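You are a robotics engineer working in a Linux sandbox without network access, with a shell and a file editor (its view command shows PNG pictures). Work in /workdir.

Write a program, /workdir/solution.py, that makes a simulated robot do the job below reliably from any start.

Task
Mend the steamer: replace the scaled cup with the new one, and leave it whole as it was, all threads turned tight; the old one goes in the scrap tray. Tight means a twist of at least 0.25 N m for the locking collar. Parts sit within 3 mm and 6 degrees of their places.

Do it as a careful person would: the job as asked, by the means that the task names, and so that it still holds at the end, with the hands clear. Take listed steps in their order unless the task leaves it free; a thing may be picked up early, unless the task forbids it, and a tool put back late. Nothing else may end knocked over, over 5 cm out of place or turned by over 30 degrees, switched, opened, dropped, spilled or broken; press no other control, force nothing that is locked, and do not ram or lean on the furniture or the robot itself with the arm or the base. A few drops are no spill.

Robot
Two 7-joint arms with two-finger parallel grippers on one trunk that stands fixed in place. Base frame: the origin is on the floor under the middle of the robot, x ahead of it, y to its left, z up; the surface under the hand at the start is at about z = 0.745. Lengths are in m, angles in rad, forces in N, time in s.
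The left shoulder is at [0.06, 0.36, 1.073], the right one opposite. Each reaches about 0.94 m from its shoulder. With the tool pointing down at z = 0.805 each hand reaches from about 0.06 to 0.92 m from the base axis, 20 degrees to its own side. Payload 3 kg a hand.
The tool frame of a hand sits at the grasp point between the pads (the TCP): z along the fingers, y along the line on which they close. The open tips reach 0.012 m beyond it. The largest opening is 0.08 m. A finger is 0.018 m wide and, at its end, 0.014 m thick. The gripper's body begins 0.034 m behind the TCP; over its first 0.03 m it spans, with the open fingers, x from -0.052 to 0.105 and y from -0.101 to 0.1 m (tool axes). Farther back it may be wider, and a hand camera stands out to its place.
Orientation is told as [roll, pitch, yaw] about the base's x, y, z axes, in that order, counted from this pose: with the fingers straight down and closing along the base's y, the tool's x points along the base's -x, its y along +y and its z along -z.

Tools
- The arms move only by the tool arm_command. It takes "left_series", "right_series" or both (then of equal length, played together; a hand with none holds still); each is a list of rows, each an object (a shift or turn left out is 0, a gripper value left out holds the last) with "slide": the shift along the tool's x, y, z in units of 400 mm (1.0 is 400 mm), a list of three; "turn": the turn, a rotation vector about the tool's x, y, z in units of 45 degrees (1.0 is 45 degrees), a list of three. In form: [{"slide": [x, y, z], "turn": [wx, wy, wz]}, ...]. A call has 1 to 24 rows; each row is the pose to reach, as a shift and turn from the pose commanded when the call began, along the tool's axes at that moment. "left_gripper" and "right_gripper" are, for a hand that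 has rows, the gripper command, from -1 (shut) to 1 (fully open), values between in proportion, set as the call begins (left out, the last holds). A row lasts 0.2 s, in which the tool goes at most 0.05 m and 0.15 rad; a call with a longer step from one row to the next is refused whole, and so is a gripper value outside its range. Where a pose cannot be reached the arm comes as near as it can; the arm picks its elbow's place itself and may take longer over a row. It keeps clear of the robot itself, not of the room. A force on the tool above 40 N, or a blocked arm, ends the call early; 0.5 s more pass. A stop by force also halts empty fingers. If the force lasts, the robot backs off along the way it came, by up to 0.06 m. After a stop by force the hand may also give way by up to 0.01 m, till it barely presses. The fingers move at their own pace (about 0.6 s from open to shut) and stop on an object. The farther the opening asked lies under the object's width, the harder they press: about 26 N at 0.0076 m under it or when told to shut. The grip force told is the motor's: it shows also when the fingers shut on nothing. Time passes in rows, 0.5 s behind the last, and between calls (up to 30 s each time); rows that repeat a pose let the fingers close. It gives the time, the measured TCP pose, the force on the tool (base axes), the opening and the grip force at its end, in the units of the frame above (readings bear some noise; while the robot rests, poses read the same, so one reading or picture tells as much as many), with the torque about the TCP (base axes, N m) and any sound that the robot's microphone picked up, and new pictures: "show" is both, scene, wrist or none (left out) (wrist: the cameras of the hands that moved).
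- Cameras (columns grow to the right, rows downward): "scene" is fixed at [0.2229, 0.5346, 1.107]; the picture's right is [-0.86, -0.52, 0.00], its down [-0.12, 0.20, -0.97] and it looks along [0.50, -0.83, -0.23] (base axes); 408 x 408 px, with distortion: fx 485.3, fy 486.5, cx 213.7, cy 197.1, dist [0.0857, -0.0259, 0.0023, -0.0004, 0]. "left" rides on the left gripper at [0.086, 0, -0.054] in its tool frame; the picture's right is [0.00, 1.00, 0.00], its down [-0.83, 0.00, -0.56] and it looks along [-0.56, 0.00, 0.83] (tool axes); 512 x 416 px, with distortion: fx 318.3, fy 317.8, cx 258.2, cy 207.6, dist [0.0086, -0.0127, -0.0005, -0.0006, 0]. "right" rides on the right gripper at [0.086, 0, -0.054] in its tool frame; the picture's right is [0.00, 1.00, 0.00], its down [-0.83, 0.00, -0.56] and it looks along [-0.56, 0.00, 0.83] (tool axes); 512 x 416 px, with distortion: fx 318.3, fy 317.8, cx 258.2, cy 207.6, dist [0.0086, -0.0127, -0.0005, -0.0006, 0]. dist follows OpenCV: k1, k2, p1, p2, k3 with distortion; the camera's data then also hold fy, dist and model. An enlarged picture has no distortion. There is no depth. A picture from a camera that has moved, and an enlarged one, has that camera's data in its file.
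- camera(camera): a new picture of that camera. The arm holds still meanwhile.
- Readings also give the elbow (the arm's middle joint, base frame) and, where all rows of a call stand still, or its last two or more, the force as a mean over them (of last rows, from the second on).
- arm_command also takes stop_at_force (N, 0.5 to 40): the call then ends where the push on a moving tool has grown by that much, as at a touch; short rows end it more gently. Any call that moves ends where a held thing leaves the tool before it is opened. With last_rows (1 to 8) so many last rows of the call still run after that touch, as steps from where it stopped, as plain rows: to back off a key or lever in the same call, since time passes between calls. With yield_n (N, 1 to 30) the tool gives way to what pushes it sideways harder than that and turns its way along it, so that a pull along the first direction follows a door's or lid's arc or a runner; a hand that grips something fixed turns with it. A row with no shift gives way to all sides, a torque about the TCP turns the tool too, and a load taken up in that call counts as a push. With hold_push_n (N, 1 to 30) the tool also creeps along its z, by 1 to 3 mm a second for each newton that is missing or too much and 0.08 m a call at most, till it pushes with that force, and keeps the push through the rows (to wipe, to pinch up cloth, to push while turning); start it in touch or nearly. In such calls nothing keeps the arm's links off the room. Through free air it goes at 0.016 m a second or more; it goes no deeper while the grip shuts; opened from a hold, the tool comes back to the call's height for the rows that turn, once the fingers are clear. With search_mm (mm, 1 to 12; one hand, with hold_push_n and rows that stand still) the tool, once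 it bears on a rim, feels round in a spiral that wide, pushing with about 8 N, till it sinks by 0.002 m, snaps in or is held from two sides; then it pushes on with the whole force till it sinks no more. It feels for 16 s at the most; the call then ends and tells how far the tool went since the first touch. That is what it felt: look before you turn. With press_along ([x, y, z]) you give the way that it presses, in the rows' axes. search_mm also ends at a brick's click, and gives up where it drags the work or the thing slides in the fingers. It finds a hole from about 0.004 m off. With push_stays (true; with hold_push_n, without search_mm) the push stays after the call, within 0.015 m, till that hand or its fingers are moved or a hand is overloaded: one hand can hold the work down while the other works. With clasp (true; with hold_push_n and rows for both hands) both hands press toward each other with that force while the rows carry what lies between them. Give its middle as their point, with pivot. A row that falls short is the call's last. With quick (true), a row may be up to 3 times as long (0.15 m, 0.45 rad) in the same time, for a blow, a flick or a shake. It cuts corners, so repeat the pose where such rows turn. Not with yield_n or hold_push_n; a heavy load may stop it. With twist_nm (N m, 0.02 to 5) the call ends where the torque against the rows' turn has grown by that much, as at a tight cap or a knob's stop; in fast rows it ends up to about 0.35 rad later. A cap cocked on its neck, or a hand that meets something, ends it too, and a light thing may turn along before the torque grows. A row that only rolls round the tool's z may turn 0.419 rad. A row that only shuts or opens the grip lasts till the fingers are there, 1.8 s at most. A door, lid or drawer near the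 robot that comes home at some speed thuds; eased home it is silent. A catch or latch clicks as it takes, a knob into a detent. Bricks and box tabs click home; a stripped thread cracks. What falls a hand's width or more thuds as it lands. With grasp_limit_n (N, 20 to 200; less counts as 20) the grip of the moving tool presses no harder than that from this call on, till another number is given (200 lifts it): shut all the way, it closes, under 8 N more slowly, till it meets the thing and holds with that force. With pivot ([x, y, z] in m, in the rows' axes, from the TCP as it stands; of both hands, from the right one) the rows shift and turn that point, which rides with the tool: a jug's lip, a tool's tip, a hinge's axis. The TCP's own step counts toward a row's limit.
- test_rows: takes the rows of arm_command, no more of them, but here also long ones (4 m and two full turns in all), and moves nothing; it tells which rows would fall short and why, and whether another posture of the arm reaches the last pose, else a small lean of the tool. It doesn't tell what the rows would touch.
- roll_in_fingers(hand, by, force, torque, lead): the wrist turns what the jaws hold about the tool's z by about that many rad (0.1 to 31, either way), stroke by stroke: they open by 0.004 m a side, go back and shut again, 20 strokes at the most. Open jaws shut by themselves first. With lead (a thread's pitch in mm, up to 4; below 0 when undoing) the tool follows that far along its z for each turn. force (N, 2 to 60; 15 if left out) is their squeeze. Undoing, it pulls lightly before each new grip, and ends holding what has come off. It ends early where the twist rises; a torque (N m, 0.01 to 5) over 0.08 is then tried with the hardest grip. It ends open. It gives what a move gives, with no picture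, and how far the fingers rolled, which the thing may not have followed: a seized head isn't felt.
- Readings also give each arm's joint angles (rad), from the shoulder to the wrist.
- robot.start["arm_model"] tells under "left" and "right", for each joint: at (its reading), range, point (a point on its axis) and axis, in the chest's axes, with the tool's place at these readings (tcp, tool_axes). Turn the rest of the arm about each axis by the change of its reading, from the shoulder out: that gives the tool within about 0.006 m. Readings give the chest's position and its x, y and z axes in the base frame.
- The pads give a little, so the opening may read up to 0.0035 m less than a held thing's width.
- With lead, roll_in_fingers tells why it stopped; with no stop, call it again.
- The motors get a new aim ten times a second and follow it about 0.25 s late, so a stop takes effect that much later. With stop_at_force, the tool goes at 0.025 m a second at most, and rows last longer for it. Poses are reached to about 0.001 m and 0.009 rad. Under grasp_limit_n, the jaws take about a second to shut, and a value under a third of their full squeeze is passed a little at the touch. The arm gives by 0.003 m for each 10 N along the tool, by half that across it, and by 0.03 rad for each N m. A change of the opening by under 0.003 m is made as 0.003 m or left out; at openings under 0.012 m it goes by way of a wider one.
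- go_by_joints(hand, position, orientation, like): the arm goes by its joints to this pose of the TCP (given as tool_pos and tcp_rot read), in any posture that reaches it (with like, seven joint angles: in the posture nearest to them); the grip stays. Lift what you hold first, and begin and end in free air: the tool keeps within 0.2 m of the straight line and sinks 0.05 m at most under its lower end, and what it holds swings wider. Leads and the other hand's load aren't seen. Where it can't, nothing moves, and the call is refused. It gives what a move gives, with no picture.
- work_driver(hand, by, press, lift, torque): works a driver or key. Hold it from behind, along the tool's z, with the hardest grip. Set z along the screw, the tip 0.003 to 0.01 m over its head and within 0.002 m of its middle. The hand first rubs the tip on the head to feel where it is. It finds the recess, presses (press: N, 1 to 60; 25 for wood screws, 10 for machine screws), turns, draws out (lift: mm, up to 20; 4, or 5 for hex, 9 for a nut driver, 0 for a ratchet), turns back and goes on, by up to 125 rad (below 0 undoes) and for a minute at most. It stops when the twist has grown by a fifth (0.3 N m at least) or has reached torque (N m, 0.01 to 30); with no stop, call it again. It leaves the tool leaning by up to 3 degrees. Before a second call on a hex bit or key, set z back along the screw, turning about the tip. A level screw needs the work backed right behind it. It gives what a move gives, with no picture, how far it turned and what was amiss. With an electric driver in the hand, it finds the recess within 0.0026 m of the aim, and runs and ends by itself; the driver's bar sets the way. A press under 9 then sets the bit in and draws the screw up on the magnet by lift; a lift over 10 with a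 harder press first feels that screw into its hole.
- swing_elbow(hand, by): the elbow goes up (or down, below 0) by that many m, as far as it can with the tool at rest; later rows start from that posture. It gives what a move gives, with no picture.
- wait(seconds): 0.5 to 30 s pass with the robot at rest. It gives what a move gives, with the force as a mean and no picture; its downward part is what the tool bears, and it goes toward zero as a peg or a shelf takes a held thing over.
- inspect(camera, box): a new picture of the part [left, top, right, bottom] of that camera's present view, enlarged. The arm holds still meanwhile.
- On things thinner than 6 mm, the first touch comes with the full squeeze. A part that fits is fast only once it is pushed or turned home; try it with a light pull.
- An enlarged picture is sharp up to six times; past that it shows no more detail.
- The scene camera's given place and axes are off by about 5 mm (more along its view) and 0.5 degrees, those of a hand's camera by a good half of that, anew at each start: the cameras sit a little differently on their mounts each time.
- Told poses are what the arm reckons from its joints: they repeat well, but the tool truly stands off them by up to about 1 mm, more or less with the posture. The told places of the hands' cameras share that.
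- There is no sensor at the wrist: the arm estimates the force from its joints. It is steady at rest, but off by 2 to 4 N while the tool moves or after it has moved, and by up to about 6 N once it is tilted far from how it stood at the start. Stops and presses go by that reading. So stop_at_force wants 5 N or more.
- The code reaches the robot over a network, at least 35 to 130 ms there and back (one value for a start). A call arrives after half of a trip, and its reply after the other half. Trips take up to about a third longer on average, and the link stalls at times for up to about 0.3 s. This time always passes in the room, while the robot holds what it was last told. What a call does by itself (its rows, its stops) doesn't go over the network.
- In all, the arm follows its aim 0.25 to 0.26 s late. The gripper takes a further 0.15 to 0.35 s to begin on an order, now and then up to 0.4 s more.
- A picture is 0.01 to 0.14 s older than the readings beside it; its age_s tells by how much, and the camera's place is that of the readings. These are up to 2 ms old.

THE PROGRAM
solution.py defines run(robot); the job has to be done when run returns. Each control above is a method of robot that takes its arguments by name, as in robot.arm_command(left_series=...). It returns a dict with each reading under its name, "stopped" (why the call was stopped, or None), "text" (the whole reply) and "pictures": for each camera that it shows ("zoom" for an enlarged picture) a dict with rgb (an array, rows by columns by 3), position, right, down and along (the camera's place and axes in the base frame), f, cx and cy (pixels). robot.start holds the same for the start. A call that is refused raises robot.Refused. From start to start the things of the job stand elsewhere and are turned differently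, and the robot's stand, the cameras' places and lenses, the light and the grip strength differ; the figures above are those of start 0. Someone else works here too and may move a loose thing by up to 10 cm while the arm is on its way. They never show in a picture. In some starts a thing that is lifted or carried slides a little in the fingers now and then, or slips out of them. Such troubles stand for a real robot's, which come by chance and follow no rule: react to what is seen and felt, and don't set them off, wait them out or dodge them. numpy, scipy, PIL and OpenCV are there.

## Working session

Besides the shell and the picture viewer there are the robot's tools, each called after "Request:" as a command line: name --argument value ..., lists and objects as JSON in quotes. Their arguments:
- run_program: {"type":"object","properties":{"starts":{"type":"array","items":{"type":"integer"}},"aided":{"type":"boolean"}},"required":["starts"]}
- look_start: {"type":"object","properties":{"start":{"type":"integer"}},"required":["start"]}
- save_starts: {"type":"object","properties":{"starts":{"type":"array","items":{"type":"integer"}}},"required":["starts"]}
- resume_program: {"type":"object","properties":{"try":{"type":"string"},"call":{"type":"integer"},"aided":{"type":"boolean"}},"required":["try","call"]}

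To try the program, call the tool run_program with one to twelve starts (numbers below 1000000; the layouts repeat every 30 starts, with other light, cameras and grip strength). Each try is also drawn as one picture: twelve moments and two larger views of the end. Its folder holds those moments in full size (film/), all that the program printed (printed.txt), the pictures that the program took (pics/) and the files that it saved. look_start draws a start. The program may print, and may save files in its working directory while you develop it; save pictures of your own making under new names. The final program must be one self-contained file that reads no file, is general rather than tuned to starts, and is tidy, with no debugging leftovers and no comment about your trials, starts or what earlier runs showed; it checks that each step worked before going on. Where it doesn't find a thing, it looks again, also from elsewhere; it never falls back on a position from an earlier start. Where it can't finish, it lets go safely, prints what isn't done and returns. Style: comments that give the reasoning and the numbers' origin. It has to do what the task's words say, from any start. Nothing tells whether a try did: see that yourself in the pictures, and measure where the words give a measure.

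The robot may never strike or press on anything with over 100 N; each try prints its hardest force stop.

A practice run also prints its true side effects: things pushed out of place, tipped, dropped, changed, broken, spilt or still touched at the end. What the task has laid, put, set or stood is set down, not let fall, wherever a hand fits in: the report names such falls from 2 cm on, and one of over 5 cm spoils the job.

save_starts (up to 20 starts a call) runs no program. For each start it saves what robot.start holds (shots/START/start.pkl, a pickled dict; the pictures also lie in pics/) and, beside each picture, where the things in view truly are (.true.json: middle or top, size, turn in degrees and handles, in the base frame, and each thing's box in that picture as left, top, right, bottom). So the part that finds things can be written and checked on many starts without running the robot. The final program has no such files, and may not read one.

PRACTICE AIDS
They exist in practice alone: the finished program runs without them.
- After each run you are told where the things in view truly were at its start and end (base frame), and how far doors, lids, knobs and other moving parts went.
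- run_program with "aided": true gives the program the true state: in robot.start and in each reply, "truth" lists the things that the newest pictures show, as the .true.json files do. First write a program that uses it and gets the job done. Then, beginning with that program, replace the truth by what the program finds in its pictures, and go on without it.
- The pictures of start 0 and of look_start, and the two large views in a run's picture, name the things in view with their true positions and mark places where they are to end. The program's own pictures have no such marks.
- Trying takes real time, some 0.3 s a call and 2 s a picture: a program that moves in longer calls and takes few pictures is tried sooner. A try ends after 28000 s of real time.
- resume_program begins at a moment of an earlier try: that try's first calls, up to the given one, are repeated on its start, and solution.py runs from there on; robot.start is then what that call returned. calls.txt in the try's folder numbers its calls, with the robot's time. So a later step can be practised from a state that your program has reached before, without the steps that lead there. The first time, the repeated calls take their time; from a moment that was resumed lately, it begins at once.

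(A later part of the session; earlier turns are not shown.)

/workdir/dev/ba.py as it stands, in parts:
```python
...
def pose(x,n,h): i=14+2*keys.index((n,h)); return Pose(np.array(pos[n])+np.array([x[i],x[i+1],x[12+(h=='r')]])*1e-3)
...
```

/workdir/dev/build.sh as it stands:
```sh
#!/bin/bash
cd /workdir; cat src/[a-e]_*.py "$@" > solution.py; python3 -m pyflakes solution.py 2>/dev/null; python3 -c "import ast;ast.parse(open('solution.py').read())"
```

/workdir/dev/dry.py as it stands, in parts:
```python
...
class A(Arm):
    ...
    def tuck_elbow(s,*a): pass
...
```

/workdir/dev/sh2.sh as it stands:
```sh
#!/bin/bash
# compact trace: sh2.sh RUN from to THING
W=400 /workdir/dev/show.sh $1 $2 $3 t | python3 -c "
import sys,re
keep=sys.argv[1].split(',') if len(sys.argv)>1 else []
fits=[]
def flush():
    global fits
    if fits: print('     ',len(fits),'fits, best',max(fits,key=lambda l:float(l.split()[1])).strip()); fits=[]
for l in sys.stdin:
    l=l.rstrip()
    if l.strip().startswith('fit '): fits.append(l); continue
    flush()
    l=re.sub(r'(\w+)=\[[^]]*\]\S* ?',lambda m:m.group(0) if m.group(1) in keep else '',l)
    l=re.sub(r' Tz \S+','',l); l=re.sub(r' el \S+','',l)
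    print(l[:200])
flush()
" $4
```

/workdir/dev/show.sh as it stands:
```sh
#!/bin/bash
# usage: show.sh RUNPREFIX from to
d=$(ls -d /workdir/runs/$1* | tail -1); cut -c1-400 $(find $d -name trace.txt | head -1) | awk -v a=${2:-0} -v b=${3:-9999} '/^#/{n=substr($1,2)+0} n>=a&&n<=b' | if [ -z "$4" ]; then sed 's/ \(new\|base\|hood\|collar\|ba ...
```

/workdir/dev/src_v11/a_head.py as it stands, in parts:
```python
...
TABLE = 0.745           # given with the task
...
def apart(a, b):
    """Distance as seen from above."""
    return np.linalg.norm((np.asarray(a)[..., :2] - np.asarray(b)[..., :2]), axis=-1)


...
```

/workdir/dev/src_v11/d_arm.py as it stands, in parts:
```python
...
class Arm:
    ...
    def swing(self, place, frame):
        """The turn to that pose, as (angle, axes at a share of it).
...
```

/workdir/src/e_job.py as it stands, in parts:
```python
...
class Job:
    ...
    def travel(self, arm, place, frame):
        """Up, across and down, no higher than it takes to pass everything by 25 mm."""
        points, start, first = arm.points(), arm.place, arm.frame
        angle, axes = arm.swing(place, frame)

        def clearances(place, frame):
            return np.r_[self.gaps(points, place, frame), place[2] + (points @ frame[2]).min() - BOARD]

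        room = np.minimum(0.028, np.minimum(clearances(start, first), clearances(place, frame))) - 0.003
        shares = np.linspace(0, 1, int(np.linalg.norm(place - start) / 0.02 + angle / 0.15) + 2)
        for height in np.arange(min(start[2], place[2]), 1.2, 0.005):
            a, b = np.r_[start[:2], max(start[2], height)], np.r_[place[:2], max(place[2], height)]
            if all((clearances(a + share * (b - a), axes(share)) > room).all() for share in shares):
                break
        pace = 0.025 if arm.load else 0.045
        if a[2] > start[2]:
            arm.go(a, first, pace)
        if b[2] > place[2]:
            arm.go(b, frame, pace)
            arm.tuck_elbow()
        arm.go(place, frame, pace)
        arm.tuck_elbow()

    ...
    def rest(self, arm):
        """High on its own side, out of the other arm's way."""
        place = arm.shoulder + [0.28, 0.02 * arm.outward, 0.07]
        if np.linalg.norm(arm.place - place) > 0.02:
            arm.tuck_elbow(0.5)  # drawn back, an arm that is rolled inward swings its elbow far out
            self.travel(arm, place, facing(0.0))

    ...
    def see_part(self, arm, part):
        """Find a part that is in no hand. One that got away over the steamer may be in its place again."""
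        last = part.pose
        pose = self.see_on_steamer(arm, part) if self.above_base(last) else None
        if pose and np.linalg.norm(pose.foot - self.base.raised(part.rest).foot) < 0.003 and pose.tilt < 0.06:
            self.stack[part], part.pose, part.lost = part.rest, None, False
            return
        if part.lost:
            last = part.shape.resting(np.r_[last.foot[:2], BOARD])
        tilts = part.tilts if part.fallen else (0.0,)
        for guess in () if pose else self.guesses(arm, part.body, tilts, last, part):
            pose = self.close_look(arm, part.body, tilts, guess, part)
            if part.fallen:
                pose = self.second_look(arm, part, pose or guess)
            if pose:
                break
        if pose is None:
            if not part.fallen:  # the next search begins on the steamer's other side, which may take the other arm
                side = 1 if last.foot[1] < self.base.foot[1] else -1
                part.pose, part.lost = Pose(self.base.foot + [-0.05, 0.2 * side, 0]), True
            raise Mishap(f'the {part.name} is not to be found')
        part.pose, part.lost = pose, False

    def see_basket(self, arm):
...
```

```bash
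cd /workdir; grep -H "leant\|passed its limit" runs/0[4-9]*/trace.txt | sed 's/Tz [^ ]* //; s/runs.//; s/.trace.txt//' | cut -c1-250 | awk -F: '!s[$1]++' ; dev/sh2.sh 076_start128 202 212 collar | cut -c1-190
```

```text
056_start9:#29 44.1 l _move2<go<travel [0.7026 0.0388 0.9945] [-0.03 -0.04 -0.43] F [-0 2 -1] w 0.0299 el 0.28 q[0.3 0.6 0.2 1.4 -0.1 1.1 0.1] stopped in row 6 (left hand): the force on the tool passed its limit at 57 N (the readings are from after t
058_start151:#147 229.3 r approach<grasp<fetch [0.8152 0.0268 0.8175] [-0.01 -0.56 0.27] F [1 1 1] w 0.0721 el -0.21 q[0.5 1.1 -0.1 1.2 -0.2 0.3 0.4] stopped in row 8 (right hand): the force on the tool passed its limit at 40 N (the readings are from
058_start169:#42 65.7 r go<let_go<set_down [0.7403 -0.6010 0.8521] [0.53 0.04 -0.61] F [1 -1 3] w 0.03 el -0.49 q[-0.5 0.8 0.1 1.5 0.6 0.9 -0.2] the right wrist leant on something, up to 20 N | stopped in row 5 (right hand): the arm was blocked; the 
058_start173:#42 65.1 r go<let_go<set_down [0.7550 -0.5998 0.8444] [0.50 0.06 -0.58] F [-1 0 -2] w 0.03 el -0.50 q[-0.5 0.9 0.1 1.4 0.5 0.9 -0.2] the right wrist leant on something, up to 18 N | stopped in row 5 (right hand): the arm was blocked; the
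061_start189:#304 554.0 r _move2<go<travel [0.3439 -0.2158 1.0451] [0.04 -0.04 -0.08] F [-1 0 1] w 0.0722 el -0.61 q[1.3 -1.0 -0.8 2.8 -0.7 1.3 1.1] the right forearm leant on something, up to 63 N | stopped in row 10 (right hand): the arm was blocke
076_start125:#230 384.3 r _move2<go<travel [0.5744 0.0159 0.8275] [0.00 0.01 0.70] F [-0 -0 1] w 0.0747 el -0.25 q[0.3 0.6 0.3 1.9 -0.3 0.7 0.1] stopped in row 3 (right hand): the force on the tool passed its limit at 40 N (the readings are from afte
076_start126:#275 487.3 r _move2<go<travel [0.4198 -0.3214 1.1336] [-0.01 -0.00 -0.02] F [-1 -2 2] w 0.0799 el -0.48 q[0.7 -0.7 -0.5 2.5 -0.3 1.3 0.4] the right forearm leant on something, up to 31 N | stopped in row 8 (right hand): the arm was block
076_start128:#207 343.7 l set_fingers<shut_on<grasp [0.3601 -0.1198 0.8017] [0.00 -0.00 -1.01] F [-0 -0 -0] w 0.0535 el 0.19 q[0.7 0.5 0.3 2.1 -0.3 0.5 0.2] stopped in row 1 (left hand): the force on the tool passed its limit at 40 N (the readings ar
#203 338.7 l _move2<go<travel [0.3593 -0.1192 0.8420] [-0.01 -0.00 -1.01] F [-0 1 0] w 0.0708 q[0.7 0.4 0.3 2.2 -0.3 0.6 0.2]
#204 339.9 l set_fingers<approach<grasp [0.3591 -0.1192 0.8427] [-0.01 -0.00 -1.01] F [-1 0 -1] w 0.0748 q[0.7 0.4 0.3 2.2 -0.3 0.6 0.2]
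#205 pic left approach<grasp<fetch collar=[0.360 -0.118 0.781]y-39 
      1 fits, best fit 0.82 [0.3595 -0.1197 0.7426]
#206 342.6 l _move2<approach<grasp [0.3595 -0.1197 0.8010] [0.00 0.00 -1.01] F [-0 1 0] w 0.0748 q[0.7 0.5 0.3 2.1 -0.3 0.5 0.2]
#207 343.7 l set_fingers<shut_on<grasp [0.3601 -0.1198 0.8017] [0.00 -0.00 -1.01] F [-0 -0 -0] w 0.0535 q[0.7 0.5 0.3 2.1 -0.3 0.5 0.2] stopped in row 1 (left hand): the force on the tool pa
#208 345.7 l _move2<go<fetch [0.3600 -0.1195 0.8271] [0.00 -0.00 -1.01] F [-0 1 -3] w 0.0543 q[0.7 0.5 0.3 2.2 -0.3 0.6 0.2]
#209 347.5 l _move2<go<travel [0.3594 -0.1201 0.9123] [0.00 -0.00 -1.01] F [-0 0 -2] w 0.0543 q[0.6 0.3 0.4 2.2 -0.2 0.7 0.1]
#210 350.1 l _move2<go<travel [0.5338 0.0122 0.9123] [0.00 0.00 -0.64] F [-1 -1 -2] w 0.0543 q[0.4 0.3 0.2 2.1 -0.1 0.7 0.1]
#211 351.6 l _move2<go<travel [0.5339 0.0120 0.8279] [0.00 -0.01 -0.64] F [1 0 -1] w 0.0543 q[0.4 0.5 0.2 2.1 -0.2 0.6 0.1]
#212 353.5 l _move2<go<travel [0.5342 0.0120 0.9485] [0.00 -0.01 -0.64] F [-1 0 -2] w 0.0543 q[0.4 0.3 0.2 2.1 -0.1 0.8 0.1]
```

```bash
cd /workdir; python3 - <<'E'
import sys; sys.path.insert(0,'dev'); from ed import *
sub(J,'''            arm.tuck_elbow(0.5)  # drawn back, an arm that is rolled inward swings its elbow far out
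''','')
sub(J,'''        points, start, first = arm.points(), arm.place, arm.frame
        angle, axes = arm.swing(place, frame)
''','''        if apart(place, arm.shoulder) < 0.42:
            arm.tuck_elbow(0.3)  # drawn back, an arm that is rolled inward swings its elbow out to the wall
        points, start, first = arm.points(), arm.place, arm.frame
        angle, axes = arm.swing(place, frame)
''')
sub(J,'''        part.pose, part.lost = pose, False
''','''        pose.foot[2] = max(pose.foot[2], TABLE)  # one picture may put it 2 mm too deep
        part.pose, part.lost = pose, False
''')
E
awk 'length>120{print FILENAME": "FNR": "length}' src/*.py; OMP_NUM_THREADS=1 python3 dev/dry.py | awk 'NF>12 || /mean/' | grep -v "\] 0.01[0-9]* 0.[0-9]* $" | cut -c1-170; grep -A2 "tuck_elbow" runs/076_start126/trace.txt | grep -B0 "tuck_elbow" | head -3 | cut -c1-420; dev/build.sh dev/trace.py; cp -r src dev/src_v12
```

```text
mean [2.69 1.27 3.27 3.49 3.88] min gap 0.01
#61 147.0 l tuck_elbow<travel<set_down [0.7626 0.5357 0.8616] [-0.52 -0.01 0.54] F [-0 0 1] Tz 0.05 w 0.0041 el 0.51 q[-0.7 0.8 0.4 1.6 0.3 0.8 -0.1] left hand out of reach, approached as far as the arm can: row 1
--
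#63 149.1 l tuck_elbow<travel<set_down [0.7623 0.5353 0.8413] [-0.52 0.00 0.55] F [-0 0 0] Tz 0.08 w 0.0041 el 0.49 q[-0.6 0.8 0.3 1.5 0.5 0.8 -0.1] left hand out of reach, approached as far as the arm can: row 1
```

Request:
run_program --starts '[121,126,127,133,134,136,137,139,140,143,145,146]' --aided true

```text
start 121: the program ran to its end; ended at 412 s after 267 calls; force stops 0; side effects: none; picture: runs/077_start121/film.png
truly, at the start (base frame, m): new cup middle [0.818, 0.026, 0.781], turned 142.0 degrees; vent lid middle [0.81, -0.09, 0.872], turned -90.0 degrees; locking collar middle [0.81, -0.09, 0.866], turned -90.0 degrees; face hood middle [0.81, -0.09, 0.935], turned -90.0 degrees; scrap top [0.725, -0.365, 0.758], turned -90.0 degrees; scrap tray middle [0.725, -0.365, 0.765], turned -90.0 degrees
truly, at the end (base frame, m): new cup middle [0.813, -0.087, 0.826], turned 179.0 degrees; vent lid middle [0.814, -0.088, 0.872], turned -91.0 degrees; locking collar middle [0.813, -0.087, 0.866], turned -97.0 degrees; face hood middle [0.813, -0.087, 0.935], turned -91.0 degrees; scaled cup middle [0.725, -0.359, 0.785], turned -109.0 degrees; scrap top [0.726, -0.365, 0.758], turned -90.0 degrees

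start 126: the program ran to its end; ended at 454 s after 301 calls; force stops 0; side effects: none; picture: runs/077_start126/film.png
truly, at the start (base frame, m): new cup middle [0.85, 0.25, 0.781], turned -178.0 degrees; vent lid middle [0.81, 0.11, 0.872], turned -90.0 degrees; locking collar middle [0.81, 0.11, 0.866], turned -90.0 degrees; face hood middle [0.81, 0.11, 0.935], turned -90.0 degrees; scrap top [0.725, -0.165, 0.758], turned -90.0 degrees; scrap tray middle [0.725, -0.165, 0.765], turned -90.0 degrees
truly, at the end (base frame, m): vent lid middle [0.814, 0.108, 0.872], turned -89.0 degrees; locking collar middle [0.814, 0.107, 0.866], turned -8.0 degrees; face hood middle [0.814, 0.107, 0.935], turned -87.0 degrees; scaled cup middle [0.727, -0.164, 0.785], turned -107.0 degrees; scrap top [0.726, -0.165, 0.758], turned -90.0 degrees

start 127: the program ran to its end; ended at 436 s after 303 calls; force stops 0; side effects: none; picture: runs/077_start127/film.png
truly, at the start (base frame, m): new cup middle [0.676, 0.255, 0.781], turned 97.0 degrees; vent lid middle [0.76, 0.11, 0.872], turned -90.0 degrees; locking collar middle [0.76, 0.11, 0.866], turned -90.0 degrees; face hood middle [0.76, 0.11, 0.935], turned -90.0 degrees; scrap top [0.675, -0.165, 0.758], turned -90.0 degrees; scrap tray middle [0.675, -0.165, 0.765], turned -90.0 degrees
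truly, at the end (base frame, m): vent lid middle [0.762, 0.107, 0.872], turned -92.0 degrees; locking collar middle [0.763, 0.108, 0.866], turned -8.0 degrees; face hood middle [0.763, 0.108, 0.935], turned -88.0 degrees; scaled cup middle [0.677, -0.162, 0.785], turned -110.0 degrees; scrap top [0.676, -0.165, 0.758], turned -90.0 degrees

start 133: the program ran to its end; ended at 471 s after 293 calls; force stops 0; side effects: none; picture: runs/077_start133/film.png
truly, at the start (base frame, m): new cup middle [0.676, 0.385, 0.781], turned -158.0 degrees; vent lid middle [0.76, 0.11, 0.872], turned -90.0 degrees; locking collar middle [0.76, 0.11, 0.866], turned -90.0 degrees; face hood middle [0.76, 0.11, 0.935], turned -90.0 degrees; scrap top [0.675, -0.165, 0.758], turned -90.0 degrees
truly, at the end (base frame, m): vent lid middle [0.763, 0.108, 0.872], turned -89.0 degrees; locking collar middle [0.763, 0.109, 0.866], turned -7.0 degrees; face hood middle [0.763, 0.109, 0.935], turned -88.0 degrees; scaled cup middle [0.678, -0.162, 0.785], turned -109.0 degrees; scrap top [0.676, -0.165, 0.758], turned -90.0 degrees
[137] put on the new cup: the new cup slipped out of the fingers
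[154] ! fallen new cup [0.705 0.283 0.782] [ 0. -3.]

start 134: the program ran to its end; ended at 497 s after 324 calls; force stops 0; side effects: none; picture: runs/077_start134/film.png
truly, at the start (base frame, m): new cup middle [0.684, 0.137, 0.781], turned 39.0 degrees; vent lid middle [0.71, 0.01, 0.872], turned -90.0 degrees; locking collar middle [0.71, 0.01, 0.866], turned -90.0 degrees; face hood middle [0.71, 0.01, 0.935], turned -90.0 degrees; scrap top [0.625, -0.265, 0.758], turned -90.0 degrees; scrap tray middle [0.625, -0.265, 0.765], turned -90.0 degrees
truly, at the end (base frame, m): vent lid middle [0.714, 0.007, 0.872], turned -93.0 degrees; locking collar middle [0.714, 0.007, 0.866], turned -7.0 degrees; face hood middle [0.714, 0.007, 0.935], turned -91.0 degrees; scaled cup middle [0.626, -0.263, 0.785], turned -104.0 degrees; scrap top [0.626, -0.266, 0.758], turned -90.0 degrees
[149] put on the new cup: the new cup is no longer where it was

start 136: the program ran to its end; ended at 487 s after 318 calls; force stops 0; side effects: none; picture: runs/077_start136/film.png
truly, at the start (base frame, m): new cup middle [0.623, 0.246, 0.781], turned 95.0 degrees; vent lid middle [0.66, 0.01, 0.872], turned -90.0 degrees; locking collar middle [0.66, 0.01, 0.866], turned -90.0 degrees; face hood middle [0.66, 0.01, 0.935], turned -90.0 degrees; scrap top [0.575, -0.265, 0.758], turned -90.0 degrees; steamer base middle [0.66, 0.01, 0.796], turned -90.0 degrees
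truly, at the end (base frame, m): vent lid middle [0.662, 0.009, 0.872], turned -94.0 degrees; locking collar middle [0.662, 0.008, 0.866], turned -10.0 degrees; face hood middle [0.662, 0.008, 0.935], turned -93.0 degrees; scaled cup middle [0.576, -0.262, 0.785], turned -112.0 degrees; scrap top [0.576, -0.265, 0.758], turned -90.0 degrees

start 137: the program ran to its end; ended at 456 s after 299 calls; force stops 0; side effects: none; picture: runs/077_start137/film.png
truly, at the start (base frame, m): new cup middle [0.71, 0.187, 0.781], turned -36.0 degrees; vent lid middle [0.76, 0.01, 0.872], turned -90.0 degrees; locking collar middle [0.76, 0.01, 0.866], turned -90.0 degrees; face hood middle [0.76, 0.01, 0.935], turned -90.0 degrees; scrap top [0.675, -0.265, 0.758], turned -90.0 degrees; scrap tray middle [0.675, -0.265, 0.765], turned -90.0 degrees
truly, at the end (base frame, m): vent lid middle [0.768, 0.008, 0.872], turned -95.0 degrees; locking collar middle [0.768, 0.009, 0.866], turned -11.0 degrees; face hood middle [0.768, 0.009, 0.935], turned -92.0 degrees; scaled cup middle [0.677, -0.264, 0.785], turned -108.0 degrees; scrap top [0.676, -0.265, 0.758], turned -90.0 degrees

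start 139: the program ran to its end; ended at 468 s after 297 calls; force stops 0; side effects: none; picture: runs/077_start139/film.png
truly, at the start (base frame, m): new cup middle [0.769, 0.101, 0.781], turned 58.0 degrees; vent lid middle [0.76, -0.04, 0.872], turned -90.0 degrees; locking collar middle [0.76, -0.04, 0.866], turned -90.0 degrees; face hood middle [0.76, -0.04, 0.935], turned -90.0 degrees; scrap top [0.675, -0.315, 0.758], turned -90.0 degrees; scrap tray middle [0.675, -0.315, 0.765], turned -90.0 degrees
truly, at the end (base frame, m): new cup middle [0.764, -0.039, 0.826], turned 69.0 degrees; vent lid middle [0.763, -0.04, 0.872], turned -99.0 degrees; locking collar middle [0.764, -0.039, 0.866], turned -99.0 degrees; face hood middle [0.764, -0.039, 0.935], turned -87.0 degrees; scaled cup middle [0.677, -0.312, 0.785], turned -109.0 degrees; scrap top [0.676, -0.314, 0.758], turned -90.0 degrees

start 140: the program ran to its end; ended at 437 s after 282 calls; force stops 0; side effects: none; picture: runs/077_start140/film.png
truly, at the start (base frame, m): new cup middle [0.694, 0.054, 0.781], turned -50.0 degrees; locking collar middle [0.71, -0.09, 0.866], turned -90.0 degrees; face hood middle [0.71, -0.09, 0.935], turned -90.0 degrees; scrap top [0.625, -0.365, 0.758], turned -90.0 degrees; steamer base middle [0.71, -0.09, 0.796], turned -90.0 degrees; grey work board middle [0.69, -0.11, 0.749], turned -90.0 degrees
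truly, at the end (base frame, m): new cup middle [0.713, -0.089, 0.826], turned -85.0 degrees; locking collar middle [0.714, -0.089, 0.866], turned -99.0 degrees; face hood middle [0.714, -0.089, 0.935], turned -88.0 degrees; scaled cup middle [0.627, -0.362, 0.785], turned -113.0 degrees; scrap top [0.626, -0.365, 0.758], turned -90.0 degrees

start 143: the program ran to its end; ended at 476 s after 300 calls; force stops 0; side effects: none; picture: runs/077_start143/film.png
truly, at the start (base frame, m): new cup middle [0.678, 0.101, 0.781], turned 180.0 degrees; vent lid middle [0.76, -0.04, 0.872], turned -90.0 degrees; locking collar middle [0.76, -0.04, 0.866], turned -90.0 degrees; face hood middle [0.76, -0.04, 0.935], turned -90.0 degrees; scrap top [0.675, -0.315, 0.758], turned -90.0 degrees; scrap tray middle [0.675, -0.315, 0.765], turned -90.0 degrees
truly, at the end (base frame, m): new cup middle [0.764, -0.038, 0.826], turned 164.0 degrees; vent lid middle [0.763, -0.037, 0.872], turned -93.0 degrees; locking collar middle [0.764, -0.038, 0.866], turned 54.0 degrees; face hood middle [0.764, -0.038, 0.935], turned -88.0 degrees; scaled cup middle [0.677, -0.314, 0.785], turned -109.0 degrees; scrap top [0.676, -0.314, 0.758], turned -90.0 degrees
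[72] take off the locking collar: the locking collar slipped out of the fingers

start 145: the program ran to its end; ended at 450 s after 302 calls; force stops 0; side effects: none; picture: runs/077_start145/film.png
truly, at the start (base frame, m): new cup middle [0.705, 0.086, 0.781], turned -19.0 degrees; vent lid middle [0.66, -0.04, 0.872], turned -90.0 degrees; locking collar middle [0.66, -0.04, 0.866], turned -90.0 degrees; face hood middle [0.66, -0.04, 0.935], turned -90.0 degrees; scrap top [0.575, -0.315, 0.758], turned -90.0 degrees; scrap tray middle [0.575, -0.315, 0.765], turned -90.0 degrees; steamer base middle [0.66, -0.04, 0.796], turned -90.0 degrees; grey work board middle [0.64, -0.06, 0.749], turned -90.0 degrees
truly, at the end (base frame, m): new cup middle [0.663, -0.038, 0.826], turned 14.0 degrees; vent lid middle [0.663, -0.039, 0.872], turned -92.0 degrees; locking collar middle [0.663, -0.038, 0.866], turned -100.0 degrees; face hood middle [0.663, -0.038, 0.935], turned -84.0 degrees; scaled cup middle [0.576, -0.312, 0.785], turned -112.0 degrees; scrap top [0.576, -0.314, 0.758], turned -90.0 degrees

start 146: the program ran to its end; ended at 426 s after 288 calls; force stops 0; side effects: none; picture: runs/077_start146/film.png
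truly, at the start (base frame, m): new cup middle [0.67, 0.194, 0.781], turned -165.0 degrees; vent lid middle [0.76, -0.09, 0.872], turned -90.0 degrees; locking collar middle [0.76, -0.09, 0.866], turned -90.0 degrees; face hood middle [0.76, -0.09, 0.935], turned -90.0 degrees; scrap top [0.675, -0.365, 0.758], turned -90.0 degrees; scrap tray middle [0.675, -0.365, 0.765], turned -90.0 degrees
truly, at the end (base frame, m): new cup middle [0.764, -0.089, 0.826], turned 172.0 degrees; vent lid middle [0.764, -0.089, 0.872], turned -90.0 degrees; locking collar middle [0.764, -0.089, 0.866], turned -98.0 degrees; face hood middle [0.764, -0.089, 0.935], turned -90.0 degrees; scaled cup middle [0.676, -0.362, 0.785], turned -110.0 degrees; scrap top [0.676, -0.364, 0.758], turned -90.0 degrees
```

```bash
cd /workdir && cat dev/build.sh && dev/build.sh && wc -l solution.py && grep -n -i -E "trace|pickle|open\(|truth|start [0-9]|run [0-9]|debug" solution.py | head -30; diff -r src dev/src_v12 && echo same
```

```text
#!/bin/bash
cd /workdir; cat src/[a-e]_*.py "$@" > solution.py; python3 -m pyflakes solution.py 2>/dev/null; python3 -c "import ast;ast.parse(open('solution.py').read())"
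1573 solution.py
same
```

```bash
cd /workdir && sed -n 1,420p solution.py
```

```text
"""Mend the steamer: take off hood, collar and basket, swap the cup, and build it up again.

Every part is round, so each is described by its section. The hand cameras match the outline
of that section to the edges in a picture, which gives a part's place to a few tenths of a
millimetre once a camera's error on its mount has been measured. The fits need that: the cup
has only 0.5 mm of play in the base.
"""
import contextlib
import itertools

import cv2
import numpy as np
from scipy.spatial.transform import Rotation

UP = np.array([0.0, 0.0, 1.0])
TABLE = 0.745           # given with the task
BOARD = TABLE + 0.0085  # the work board is a plate of that thickness
TRAY_FLOOR = BOARD + 0.004
TRAY_RIM = BOARD + 0.022


class Stuck(Exception):
    """A step cannot be finished."""


class Mishap(Exception):
    """A step went wrong in a way that a fresh look and a new try may put right."""


def turn(vector):
    """Rotation matrix (or a stack of them) of a rotation vector."""
    return Rotation.from_rotvec(vector).as_matrix()


def tipped(heading, tilt):
    """Axes whose z is tipped from the vertical by `tilt`, toward `heading`."""
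    return turn(heading * UP) @ turn([0, tilt, 0])


def tip_between(a, b):
    """The smallest rotation vector that takes one direction to another."""
    return np.cross(a, b) / np.sinc(np.arccos(np.clip(a @ b, -1, 1)) / np.pi)


def turn_of(matrix):
    return Rotation.from_matrix(matrix).as_rotvec()


def unit(vector):
    return vector / np.linalg.norm(vector, axis=-1, keepdims=True)


def wrap(angle):
    return (angle + np.pi) % (2 * np.pi) - np.pi


def apart(a, b):
    """Distance as seen from above."""
    return np.linalg.norm((np.asarray(a)[..., :2] - np.asarray(b)[..., :2]), axis=-1)


def beside(point, start, end):
    """Distance from the straight way between two places, as seen from above."""
    way = (end - start) * [1, 1, 0]
    share = ((point - start) * way).sum(axis=-1) / ((way * way).sum(axis=-1) + 1e-9)
    return apart(point, start + np.clip(share, 0, 1)[..., None] * way)


def lattice(*axes):
    return np.stack(np.meshgrid(*axes, indexing='ij'), axis=-1).reshape(-1, len(axes))


# ---------------------------------------------------------------------------------- the parts

class Pose:
    """Where a round part is: the middle of its foot, and a frame whose z is its axis."""

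    def __init__(self, foot, frame=np.eye(3)):
        self.foot, self.frame = np.array(foot, float), frame

    def to_world(self, points):
        return points @ self.frame.T + self.foot

    def to_local(self, points):
        return (points - self.foot) @ self.frame

    def moved(self, step):
        """Shifted by step[:3] and turned about the foot by step[3:], in base axes."""
        return Pose(self.foot + step[:3], turn(step[3:]) @ self.frame)

    def raised(self, height):
        return Pose(self.to_world(height * UP), self.frame)

    @property
    def axis(self):
        return self.frame[:, 2]

    @property
    def tilt(self):
        return np.arccos(np.clip(self.axis[2], -1, 1))

    @property
    def heading(self):
        """The way that its x axis points if it stands, or its top if it lies."""
        return np.arctan2(-self.frame[0, 1], self.frame[1, 1])


# What a corner of a section shows in a picture: an edge only where it is the silhouette,
# an edge from wherever it is seen, or nothing to rely on.
SOFT, SHARP, NONE = range(3)


class Shape:
    """A solid of revolution, from the corners (radius mm, height mm, kind) of its section."""

    CELL = 0.00025
    ROSE = np.array([way(np.arange(48) * np.pi / 24) for way in (np.cos, np.sin)])  # directions in the section

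    def __init__(self, *corners):
        self.section = np.array([corner[:2] for corner in corners]) / 1000
        self.kinds = [corner[2] for corner in corners]
        self.radius, self.height = self.section.max(axis=0)
        solid = np.zeros((int(self.height / self.CELL) + 4, int(self.radius / self.CELL) + 4), np.uint8)
        cv2.fillPoly(solid, [np.round(self.section / self.CELL).astype(np.int32) + [0, 1]], 1)
        # A cell smaller all round, so that a ray which only grazes the surface is not hidden.
        self.solid = cv2.erode(solid, np.ones((3, 3), np.uint8)) > 0
        self.skin = np.vstack([np.linspace(a, b, int(np.linalg.norm(b - a) / 0.005) + 1, endpoint=False)
                               for a, b in zip(self.section, self.section[1:])])

    def middle(self, pose):
        return pose.to_world(self.height / 2 * UP)

    def resting(self, spot, heading=0.0, tilt=0.0):
        """Its pose with its middle over a spot of a level surface, tipped by `tilt` toward `heading`."""
        frame = tipped(heading, tilt)
        lift = (self.section @ [np.sin(tilt), -np.cos(tilt)]).max()
        return Pose(spot + lift * UP - self.height / 2 * frame[:, 2] * [1, 1, 0], frame)

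    def width_at(self, height):
        """Between two pads at that height."""
        return 2 * self.skin[abs(self.skin[:, 1] - height) < 0.006, 0].max()

    def distance(self, points):
        """From points (in its own frame) to its convex hull, so that a hollow does not count as room."""
        flat = np.c_[np.hypot(points[:, 0], points[:, 1]), points[:, 2]]
        return (flat @ self.ROSE - (self.section @ self.ROSE).max(axis=0)).max(axis=1)

    def surface(self):
        """Points spread over it, for keeping it clear of other things."""
        r, z, angle = *self.skin[::2].T[:, :, None], np.linspace(0, 2 * np.pi, 12, endpoint=False)
        return np.stack([r * np.cos(angle), r * np.sin(angle), z + 0 * angle], axis=-1).reshape(-1, 3)

    def hides(self, points, eye):
        """Which points lie behind the solid as seen from the eye (both in its own frame)."""
        rays = unit(eye - points)
        middle, size = self.height / 2 * UP, np.hypot(self.radius, self.height / 2)
        nearest = ((middle - points) * rays).sum(axis=1)
        passes = np.linalg.norm(points + nearest[:, None] * rays - middle, axis=1) < size
        steps = np.maximum(nearest[passes, None] + np.arange(-size, size, 0.001), 0.002)
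        way = points[passes, None] + steps[..., None] * rays[passes, None]
        rows = np.round(way[..., 2] / self.CELL).astype(int) + 1
        cols = np.round(np.hypot(way[..., 0], way[..., 1]) / self.CELL).astype(int)
        passes[passes] = self.solid[np.clip(rows, 0, self.solid.shape[0] - 1),
                                    np.minimum(cols, self.solid.shape[1] - 1)].any(axis=1)
        return passes

    def edges(self, eye, spacing):
        """Points and directions of the edges that an eye would see if nothing hid them."""
        along = unit(np.diff(self.section, axis=0))
        normals = np.c_[along[:, 1], -along[:, 0]]
        away, bearing = max(np.hypot(eye[0], eye[1]), 1e-6), np.arctan2(eye[1], eye[0])
        points, directions = [], []
        for i in range(1, len(self.section) - 1):
            (r, z), kind = self.section[i], self.kinds[i]
            if kind == SHARP or (kind == SOFT and along[i] @ normals[i - 1] < 0):
                # The corner's circle is a silhouette where just one of its two faces is seen.
                angle = np.linspace(0, 2 * np.pi, int(2 * np.pi * r / spacing) + 8, endpoint=False)
                sight = np.c_[away * np.cos(angle) - r, np.full(len(angle), eye[2] - z)]
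                before, after = sight @ normals[i - 1] > 0, sight @ normals[i] > 0
                angle = angle[before | after if kind == SHARP else before != after] + bearing
                points.append(np.c_[r * np.cos(angle), r * np.sin(angle), np.full(len(angle), z)])
                directions.append(np.c_[-np.sin(angle), np.cos(angle), np.zeros(len(angle))])
            if NONE not in self.kinds[i:i + 2] and normals[i, 0] > 0.1:
                # An outer face has two straight silhouettes, where the sight is tangent to it.
                cosine = (r - normals[i, 1] / normals[i, 0] * (eye[2] - z)) / away
                side = self.section[i + 1] - self.section[i]
                count = int(np.linalg.norm(side) / spacing + 0.7)
                if abs(cosine) < 1 and count:
                    line = self.section[i] + np.outer((np.arange(count) + 0.5) / count, side)
                    for angle in bearing + np.arccos(cosine) * np.array([1, -1]):
                        plane = np.array([[np.cos(angle), np.sin(angle), 0], UP])
                        points.append(line @ plane)
                        directions.append(np.tile(along[i] @ plane, (count, 1)))
        return np.vstack(points), np.vstack(directions)


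# The sections were measured from pictures taken all round each part.
BASE = Shape((0, 0, NONE), (60, 0, NONE), (60, 4, NONE), (64.2, 4.5, SOFT), (64, 11.5, NONE),
             (63.7, 12.6, SHARP), (63.4, 22, SOFT), (62.6, 32, SOFT), (62.1, 38, SOFT), (58.6, 48, SOFT),
             (51.8, 61, SOFT), (48.2, 68.5, SOFT), (46, 71.7, SOFT), (34, 74.5, NONE), (32.5, 75, NONE),
             (32.3, 85.3, SOFT), (28, 85, NONE), (26.4, 83.8, SHARP), (26.5, 45, NONE), (0, 45, NONE))
CUP = Shape((0, 0, NONE), (25.8, 0, SHARP), (26, 53.9, SHARP), (23, 53.9, SHARP), (23, 3, NONE), (0, 3, NONE))
BASKET = Shape((0, 0, NONE), (21.5, 0, SOFT), (22, 16, SOFT), (26.2, 16.4, SOFT), (26, 28, NONE),
               (25, 28.1, NONE), (24.8, 31.3, SHARP), (4, 31.5, NONE), (4, 37, NONE), (6.9, 37.3, SOFT),
               (6.5, 49, SOFT), (0, 49, NONE))  # with the vent lid on it
BARE_BASKET = Shape((0, 0, NONE), (20, 0, SOFT), (22, 2, SOFT), (22, 16, SOFT), (26.2, 16.4, SHARP),
                    (26.1, 28, SHARP), (0, 28, NONE))  # from outside only, so it fits with or without the lid
LID = Shape((0, 0, NONE), (18.5, 0, SHARP), (19, 5, NONE), (25, 5, SOFT), (24.8, 8.3, SHARP), (4, 8.5, NONE),
            (4, 14, NONE), (6.9, 14.3, SOFT), (6.5, 26, SOFT), (0, 26, NONE))
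COLLAR = Shape((0, 0, NONE), (37.4, 0, SOFT), (37.6, 14, SOFT), (30.8, 21.5, SOFT), (30.6, 43.3, SOFT),
               (27.4, 43.6, SOFT), (27.6, 60, SOFT), (23.2, 61.2, SOFT), (22.7, 73, SOFT), (18.8, 73, SHARP),
               (19, 30, NONE), (0, 30, NONE))
HOOD = Shape((0, 0, NONE), (26.4, 0, SOFT), (26.4, 20, SOFT), (55, 70, SOFT), (61, 84.9, SOFT),
             (62.5, 85.9, SOFT), (62.9, 87.2, SOFT), (62.5, 88.5, SOFT), (61.4, 89.4, SOFT), (59.8, 89.4, SOFT),
             (58.7, 88.5, SOFT), (58.3, 87.2, SOFT), (58.7, 85.9, SOFT), (59, 84.9, NONE), (53, 70, NONE),
             (24.4, 21, NONE), (0, 21, NONE))
HOOD_SLOPE = np.arctan2(55 - 26.4, 70 - 20)  # of its wall, from the vertical


class Part:
    """A part that gets carried. `rest`, `seat` and `entry` are heights of its foot above the base's."""

    def __init__(self, name, shape, entry, rest, seat, grip_height, width, tilts, waists):
        self.name, self.shape = name, shape
        self.entry = entry              # where it first meets what it goes on or into
        self.rest = rest                # where it stops under its own weight
        self.seat = seat                # where it belongs
        self.grip_height = grip_height  # of the TCP above its foot
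        self.width = width              # between the pads
        self.tilts = tilts              # at which it may come to rest after a fall
        self.waists = waists            # heights above its foot where it can then be gripped
        self.pose = None                # while it is off the steamer and in no hand
        self.fallen = False             # so it need not be upright
        self.lost = False               # not seen since its fall

    @property
    def body(self):
        return [(self.shape, 0.0)]


# ------------------------------------------------------------------------------------- seeing

# A body is a list of (shape, height of its foot) on one axis. Blockers are (shape, pose).

def height_of(body):
    return max(height + shape.height for shape, height in body)


class View:
    """A picture with its camera's geometry; `mount` is the camera's shift and turn on its mount."""

    def __init__(self, picture, mount, gap=4):
        self.picture = picture
        self.gap = gap  # px between the points of an outline
        self.remount(mount)
        smooth = cv2.GaussianBlur(picture['rgb'].astype(np.float32) / 255, (0, 0), 0.9)
        self.lab = cv2.cvtColor(smooth, cv2.COLOR_RGB2Lab)
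        self.dx = cv2.Sobel(self.lab, cv2.CV_32F, 1, 0, scale=1 / 8)
        self.dy = cv2.Sobel(self.lab, cv2.CV_32F, 0, 1, scale=1 / 8)
        # The edges' direction as a doubled angle. Any slope well over the sensor's noise (1.5
        # Lab units a pixel) counts in full, so light and contrast hardly matter.
        slope = self.dx + 1j * self.dy
        self.grain = (slope ** 2).sum(axis=2) / ((abs(slope) ** 2).sum(axis=2) + 1.5 ** 2)

    def remount(self, mount):
        told = np.array([self.picture[key] for key in ('right', 'down', 'along')])
        self.mount = mount
        self.eye = self.picture['position'] + mount[:3] @ told
        self.axes = turn(mount[3:]) @ told

    def shrunk(self, factor):
        """The same at a smaller size, where edges are wider and a fit converges from farther off."""
        p = self.picture
        rgb = cv2.resize(p['rgb'], None, fx=1 / factor, fy=1 / factor, interpolation=cv2.INTER_AREA)
        return View(dict(p, rgb=rgb, f=p['f'] / factor, fy=p['fy'] / factor, cx=(p['cx'] + 0.5) / factor - 0.5,
                         cy=(p['cy'] + 0.5) / factor - 0.5), self.mount, self.gap / factor)

    def project(self, points):
        p = self.picture
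        k1, k2, p1, p2, _ = p['dist']
        local = (points - self.eye) @ self.axes.T
        depth = np.maximum(local[..., 2], 1e-3)
        x, y = local[..., 0] / depth, local[..., 1] / depth
        r2 = np.minimum(x * x + y * y, 2.0)  # far outside the picture the lens model folds back
        gain = 1 + k1 * r2 + k2 * r2 * r2 + 2 * (p1 * y + p2 * x)
        return np.stack([p['cx'] + p['f'] * (x * gain + p2 * r2), p['cy'] + p['fy'] * (y * gain + p1 * r2)], axis=-1)

    def inside(self, pixels, margin=4):
        return ((pixels >= margin) & (pixels < np.array(self.grain.shape[::-1]) - 1 - margin)).all(axis=-1)

    @staticmethod
    def sample(image, pixels):
        return cv2.remap(image, pixels.astype(np.float32), None, cv2.INTER_CUBIC)

    def outline(self, body, pose, blockers=(), thin=1):
        """A body's visible edge points, in its own frame, and their normals in the picture."""
        eye = pose.to_local(self.eye)
        spacing = thin * self.gap * np.linalg.norm(eye) / self.picture['f']
        edges = [shape.edges(eye - height * UP, spacing) for shape, height in body]
        points = np.vstack([edge[0] + height * UP for edge, (_, height) in zip(edges, body)])
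        directions = np.vstack([edge[1] for edge in edges])
        world = pose.to_world(points)
        pixels = self.project(world)
        seen = self.inside(pixels)
        for shape, where in [(shape, pose.raised(height)) for shape, height in body] + list(blockers):
            seen[seen] = ~shape.hides(where.to_local(world[seen]), where.to_local(self.eye))
        tangents = self.project(pose.to_world(points + 1e-4 * directions)) - pixels
        return points[seen], unit(tangents[seen, ::-1] * [1, -1] + 1e-12)

    def agreement(self, points, normals, weights=None):
        """How well the picture's edges run along an outline: 0 by chance, 1 at best."""
        (rows, cols), pixels = self.grain.shape, self.project(points)
        u, v = np.round(np.moveaxis(pixels, -1, 0)).astype(int)
        grain = self.grain[np.clip(v, 0, rows - 1), np.clip(u, 0, cols - 1)] * self.inside(pixels, 0)
        along = (grain * (normals[..., 0] - 1j * normals[..., 1]) ** 2).real
        return along.mean(axis=-1) if weights is None else along @ weights

    def match(self, points, normals, reach):
        """The picture's edge across each outline point, within about `reach` px, and its weight."""
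        pixels, offsets = self.project(points), np.arange(-2 * reach, 2 * reach + 0.1, 0.25)
        lines = pixels[:, None] + offsets[:, None] * normals[:, None]
        strength = np.linalg.norm(self.sample(self.dx, lines) * normals[:, 0, None, None]
                                  + self.sample(self.dy, lines) * normals[:, 1, None, None], axis=2)
        left, mid, right, offsets = strength[:, :-2], strength[:, 1:-1], strength[:, 2:], offsets[1:-1]
        merit = mid * (mid >= left) * (mid > right) * np.exp(-0.5 * (offsets / reach) ** 2)
        best = np.arange(len(pixels)), merit.argmax(axis=1)
        left, mid, right = left[best], mid[best], right[best]
        peak = offsets[best[1]] + 0.125 * np.clip((right - left) / np.maximum(2 * mid - left - right, 1e-6), -1, 1)
        return pixels + peak[:, None] * normals, (merit[best] > 0) * mid ** 2 / (mid ** 2 + 3.0 ** 2)


FIXED = 1e-6  # the spread of a number that a fit is not to change
STANDING = np.array([0.005, 0.005, 0.001, FIXED, FIXED, FIXED])
LYING = np.array([0.005, 0.005, 0.001, FIXED, FIXED, 0.1])
FREE = np.array([0.005, 0.005, 0.005, 0.05, 0.05, 0.05])
FEW = 25      # fewer outline points than this prove nothing
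CHANCE = 0.3  # the agreement that the best of many wrong fits reaches
LIKELY = 0.4  # enough to bear out what is expected anyway
SURE = 0.5    # right ones, from close by, reach 0.6 and more
BEYOND_DOUBT = 0.66  # for a free pose: the steamer's own rings can pass for a part's rim with 0.62


def solve(residuals, weights, start, sigma, scale):
    """Robust least squares for a few small corrections; `sigma` tells how large each may be."""
    x = start.copy()
    for _ in range(3):
        now = residuals(x)
        slopes = np.stack([(residuals(x + 1e-3 * step) - now) / 1e-3 for step in np.diag(sigma)], axis=1)
        trust = weights / (1 + (now / scale) ** 2)
        normal = slopes.T @ (slopes * trust[:, None]) + np.eye(len(x))
        x = x - sigma * np.linalg.solve(normal, slopes.T @ (trust * now) + x / sigma)
    return x


def misfit(view, points, normals, targets):
    """How far outline points lie off their edges, in px."""
    return ((view.project(points) - targets) * normals).sum(axis=1)


def fit(views, body, pose, sigma, blockers=()):
    """Settle a nearly right pose on the edges in some pictures. Gives (worst agreement, pose)."""
    step = np.zeros(6)
    for reach in (2.5, 1.5, 1.0):
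        now = pose.moved(step)
        outlines = [(view, *view.outline(body, now, blockers)) for view in views]
        if min(len(points) for _, points, _ in outlines) < FEW:
            return 0.0, pose
        matches = [view.match(now.to_world(points), normals, reach) for view, points, normals in outlines]
        targets, weights = zip(*matches)

        def residuals(x):
            return np.concatenate([misfit(view, pose.moved(x).to_world(points), normals, target)
                                   for (view, points, normals), target in zip(outlines, targets)])

        step = solve(residuals, np.concatenate(weights), step, sigma, 0.4 * reach)
    pose = pose.moved(step)
    return min(view.agreement(pose.to_world(points), normals) for view, points, normals in outlines), pose


def slide(view, body, pose, span, blockers=()):
    """The best place for a body within `span` of a pose, at the same height. Gives (agreement, pose)."""
    points, normals = view.outline(body, pose, blockers, thin=2)
    if len(points) < FEW:
        return 0.0, pose
    # An edge is some 4 px wide in `grain`, so steps of 1.5 px cannot jump over it.
    count = int(span * view.picture['f'] / np.linalg.norm(pose.foot - view.eye) / 1.5) + 1
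    steps = np.linspace(-span, span, 2 * count + 1)
    shifts = lattice(steps, steps, [0.0])
    # Each sixth of the way round counts alike, or one long edge, such as the board's, would pass for the whole.
    around = view.project(pose.to_world(points)) - view.project(pose.to_world(height_of(body) / 2 * UP))
    sixth = (np.arctan2(*around.T) * 3 / np.pi + 3).astype(int) % 6
    weights = 1 / (6 * np.maximum(np.bincount(sixth), 2)[sixth])
    scores = view.agreement(pose.to_world(points) + shifts[:, None], normals, weights)
    return scores.max(), Pose(pose.foot + shifts[scores.argmax()], pose.frame)


def scan(view, body, around, span, blockers=()):
    """Places within `span` of a pose where a body may be, the likeliest first."""
    # The outline changes with the place, so it is drawn anew for each tile of 40 mm.
    steps = 0.04 * np.arange(-round(span / 0.04), round(span / 0.04) + 1)
    tiles = [Pose(around.foot + shift, around.frame) for shift in lattice(steps, steps, [0.0])]
    found = [slide(view, body, tile, 0.02, blockers) for tile in tiles if view.inside(view.project(tile.foot))]
    return sorted(found, key=lambda hit: -hit[0])


def vacant(shape, pose, things):
    """Whether a shape can be there, beside the things that rest on the table."""
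    return all(apart(shape.middle(pose), other.middle(where)) > 0.65 * (shape.radius + other.radius)
               for other, where in things if other.middle(where)[2] < BOARD + 0.05)


def likeliest(views, body, starts, blockers, least):
    """The best fit from several starts on the table, each up to 20 mm off. Gives (agreement, pose or None).

    Best is the one that explains the most edge beyond chance: by agreement alone a cup would
    do as well upside down, which only leaves out the edge of its mouth.
    """
    def evidence(hit):
        outlines = [(view, *view.outline(body, hit[1], blockers)) for view in views]
        return np.mean([(view.agreement(hit[1].to_world(points), normals) - CHANCE) * len(points) if len(points) else 0
```

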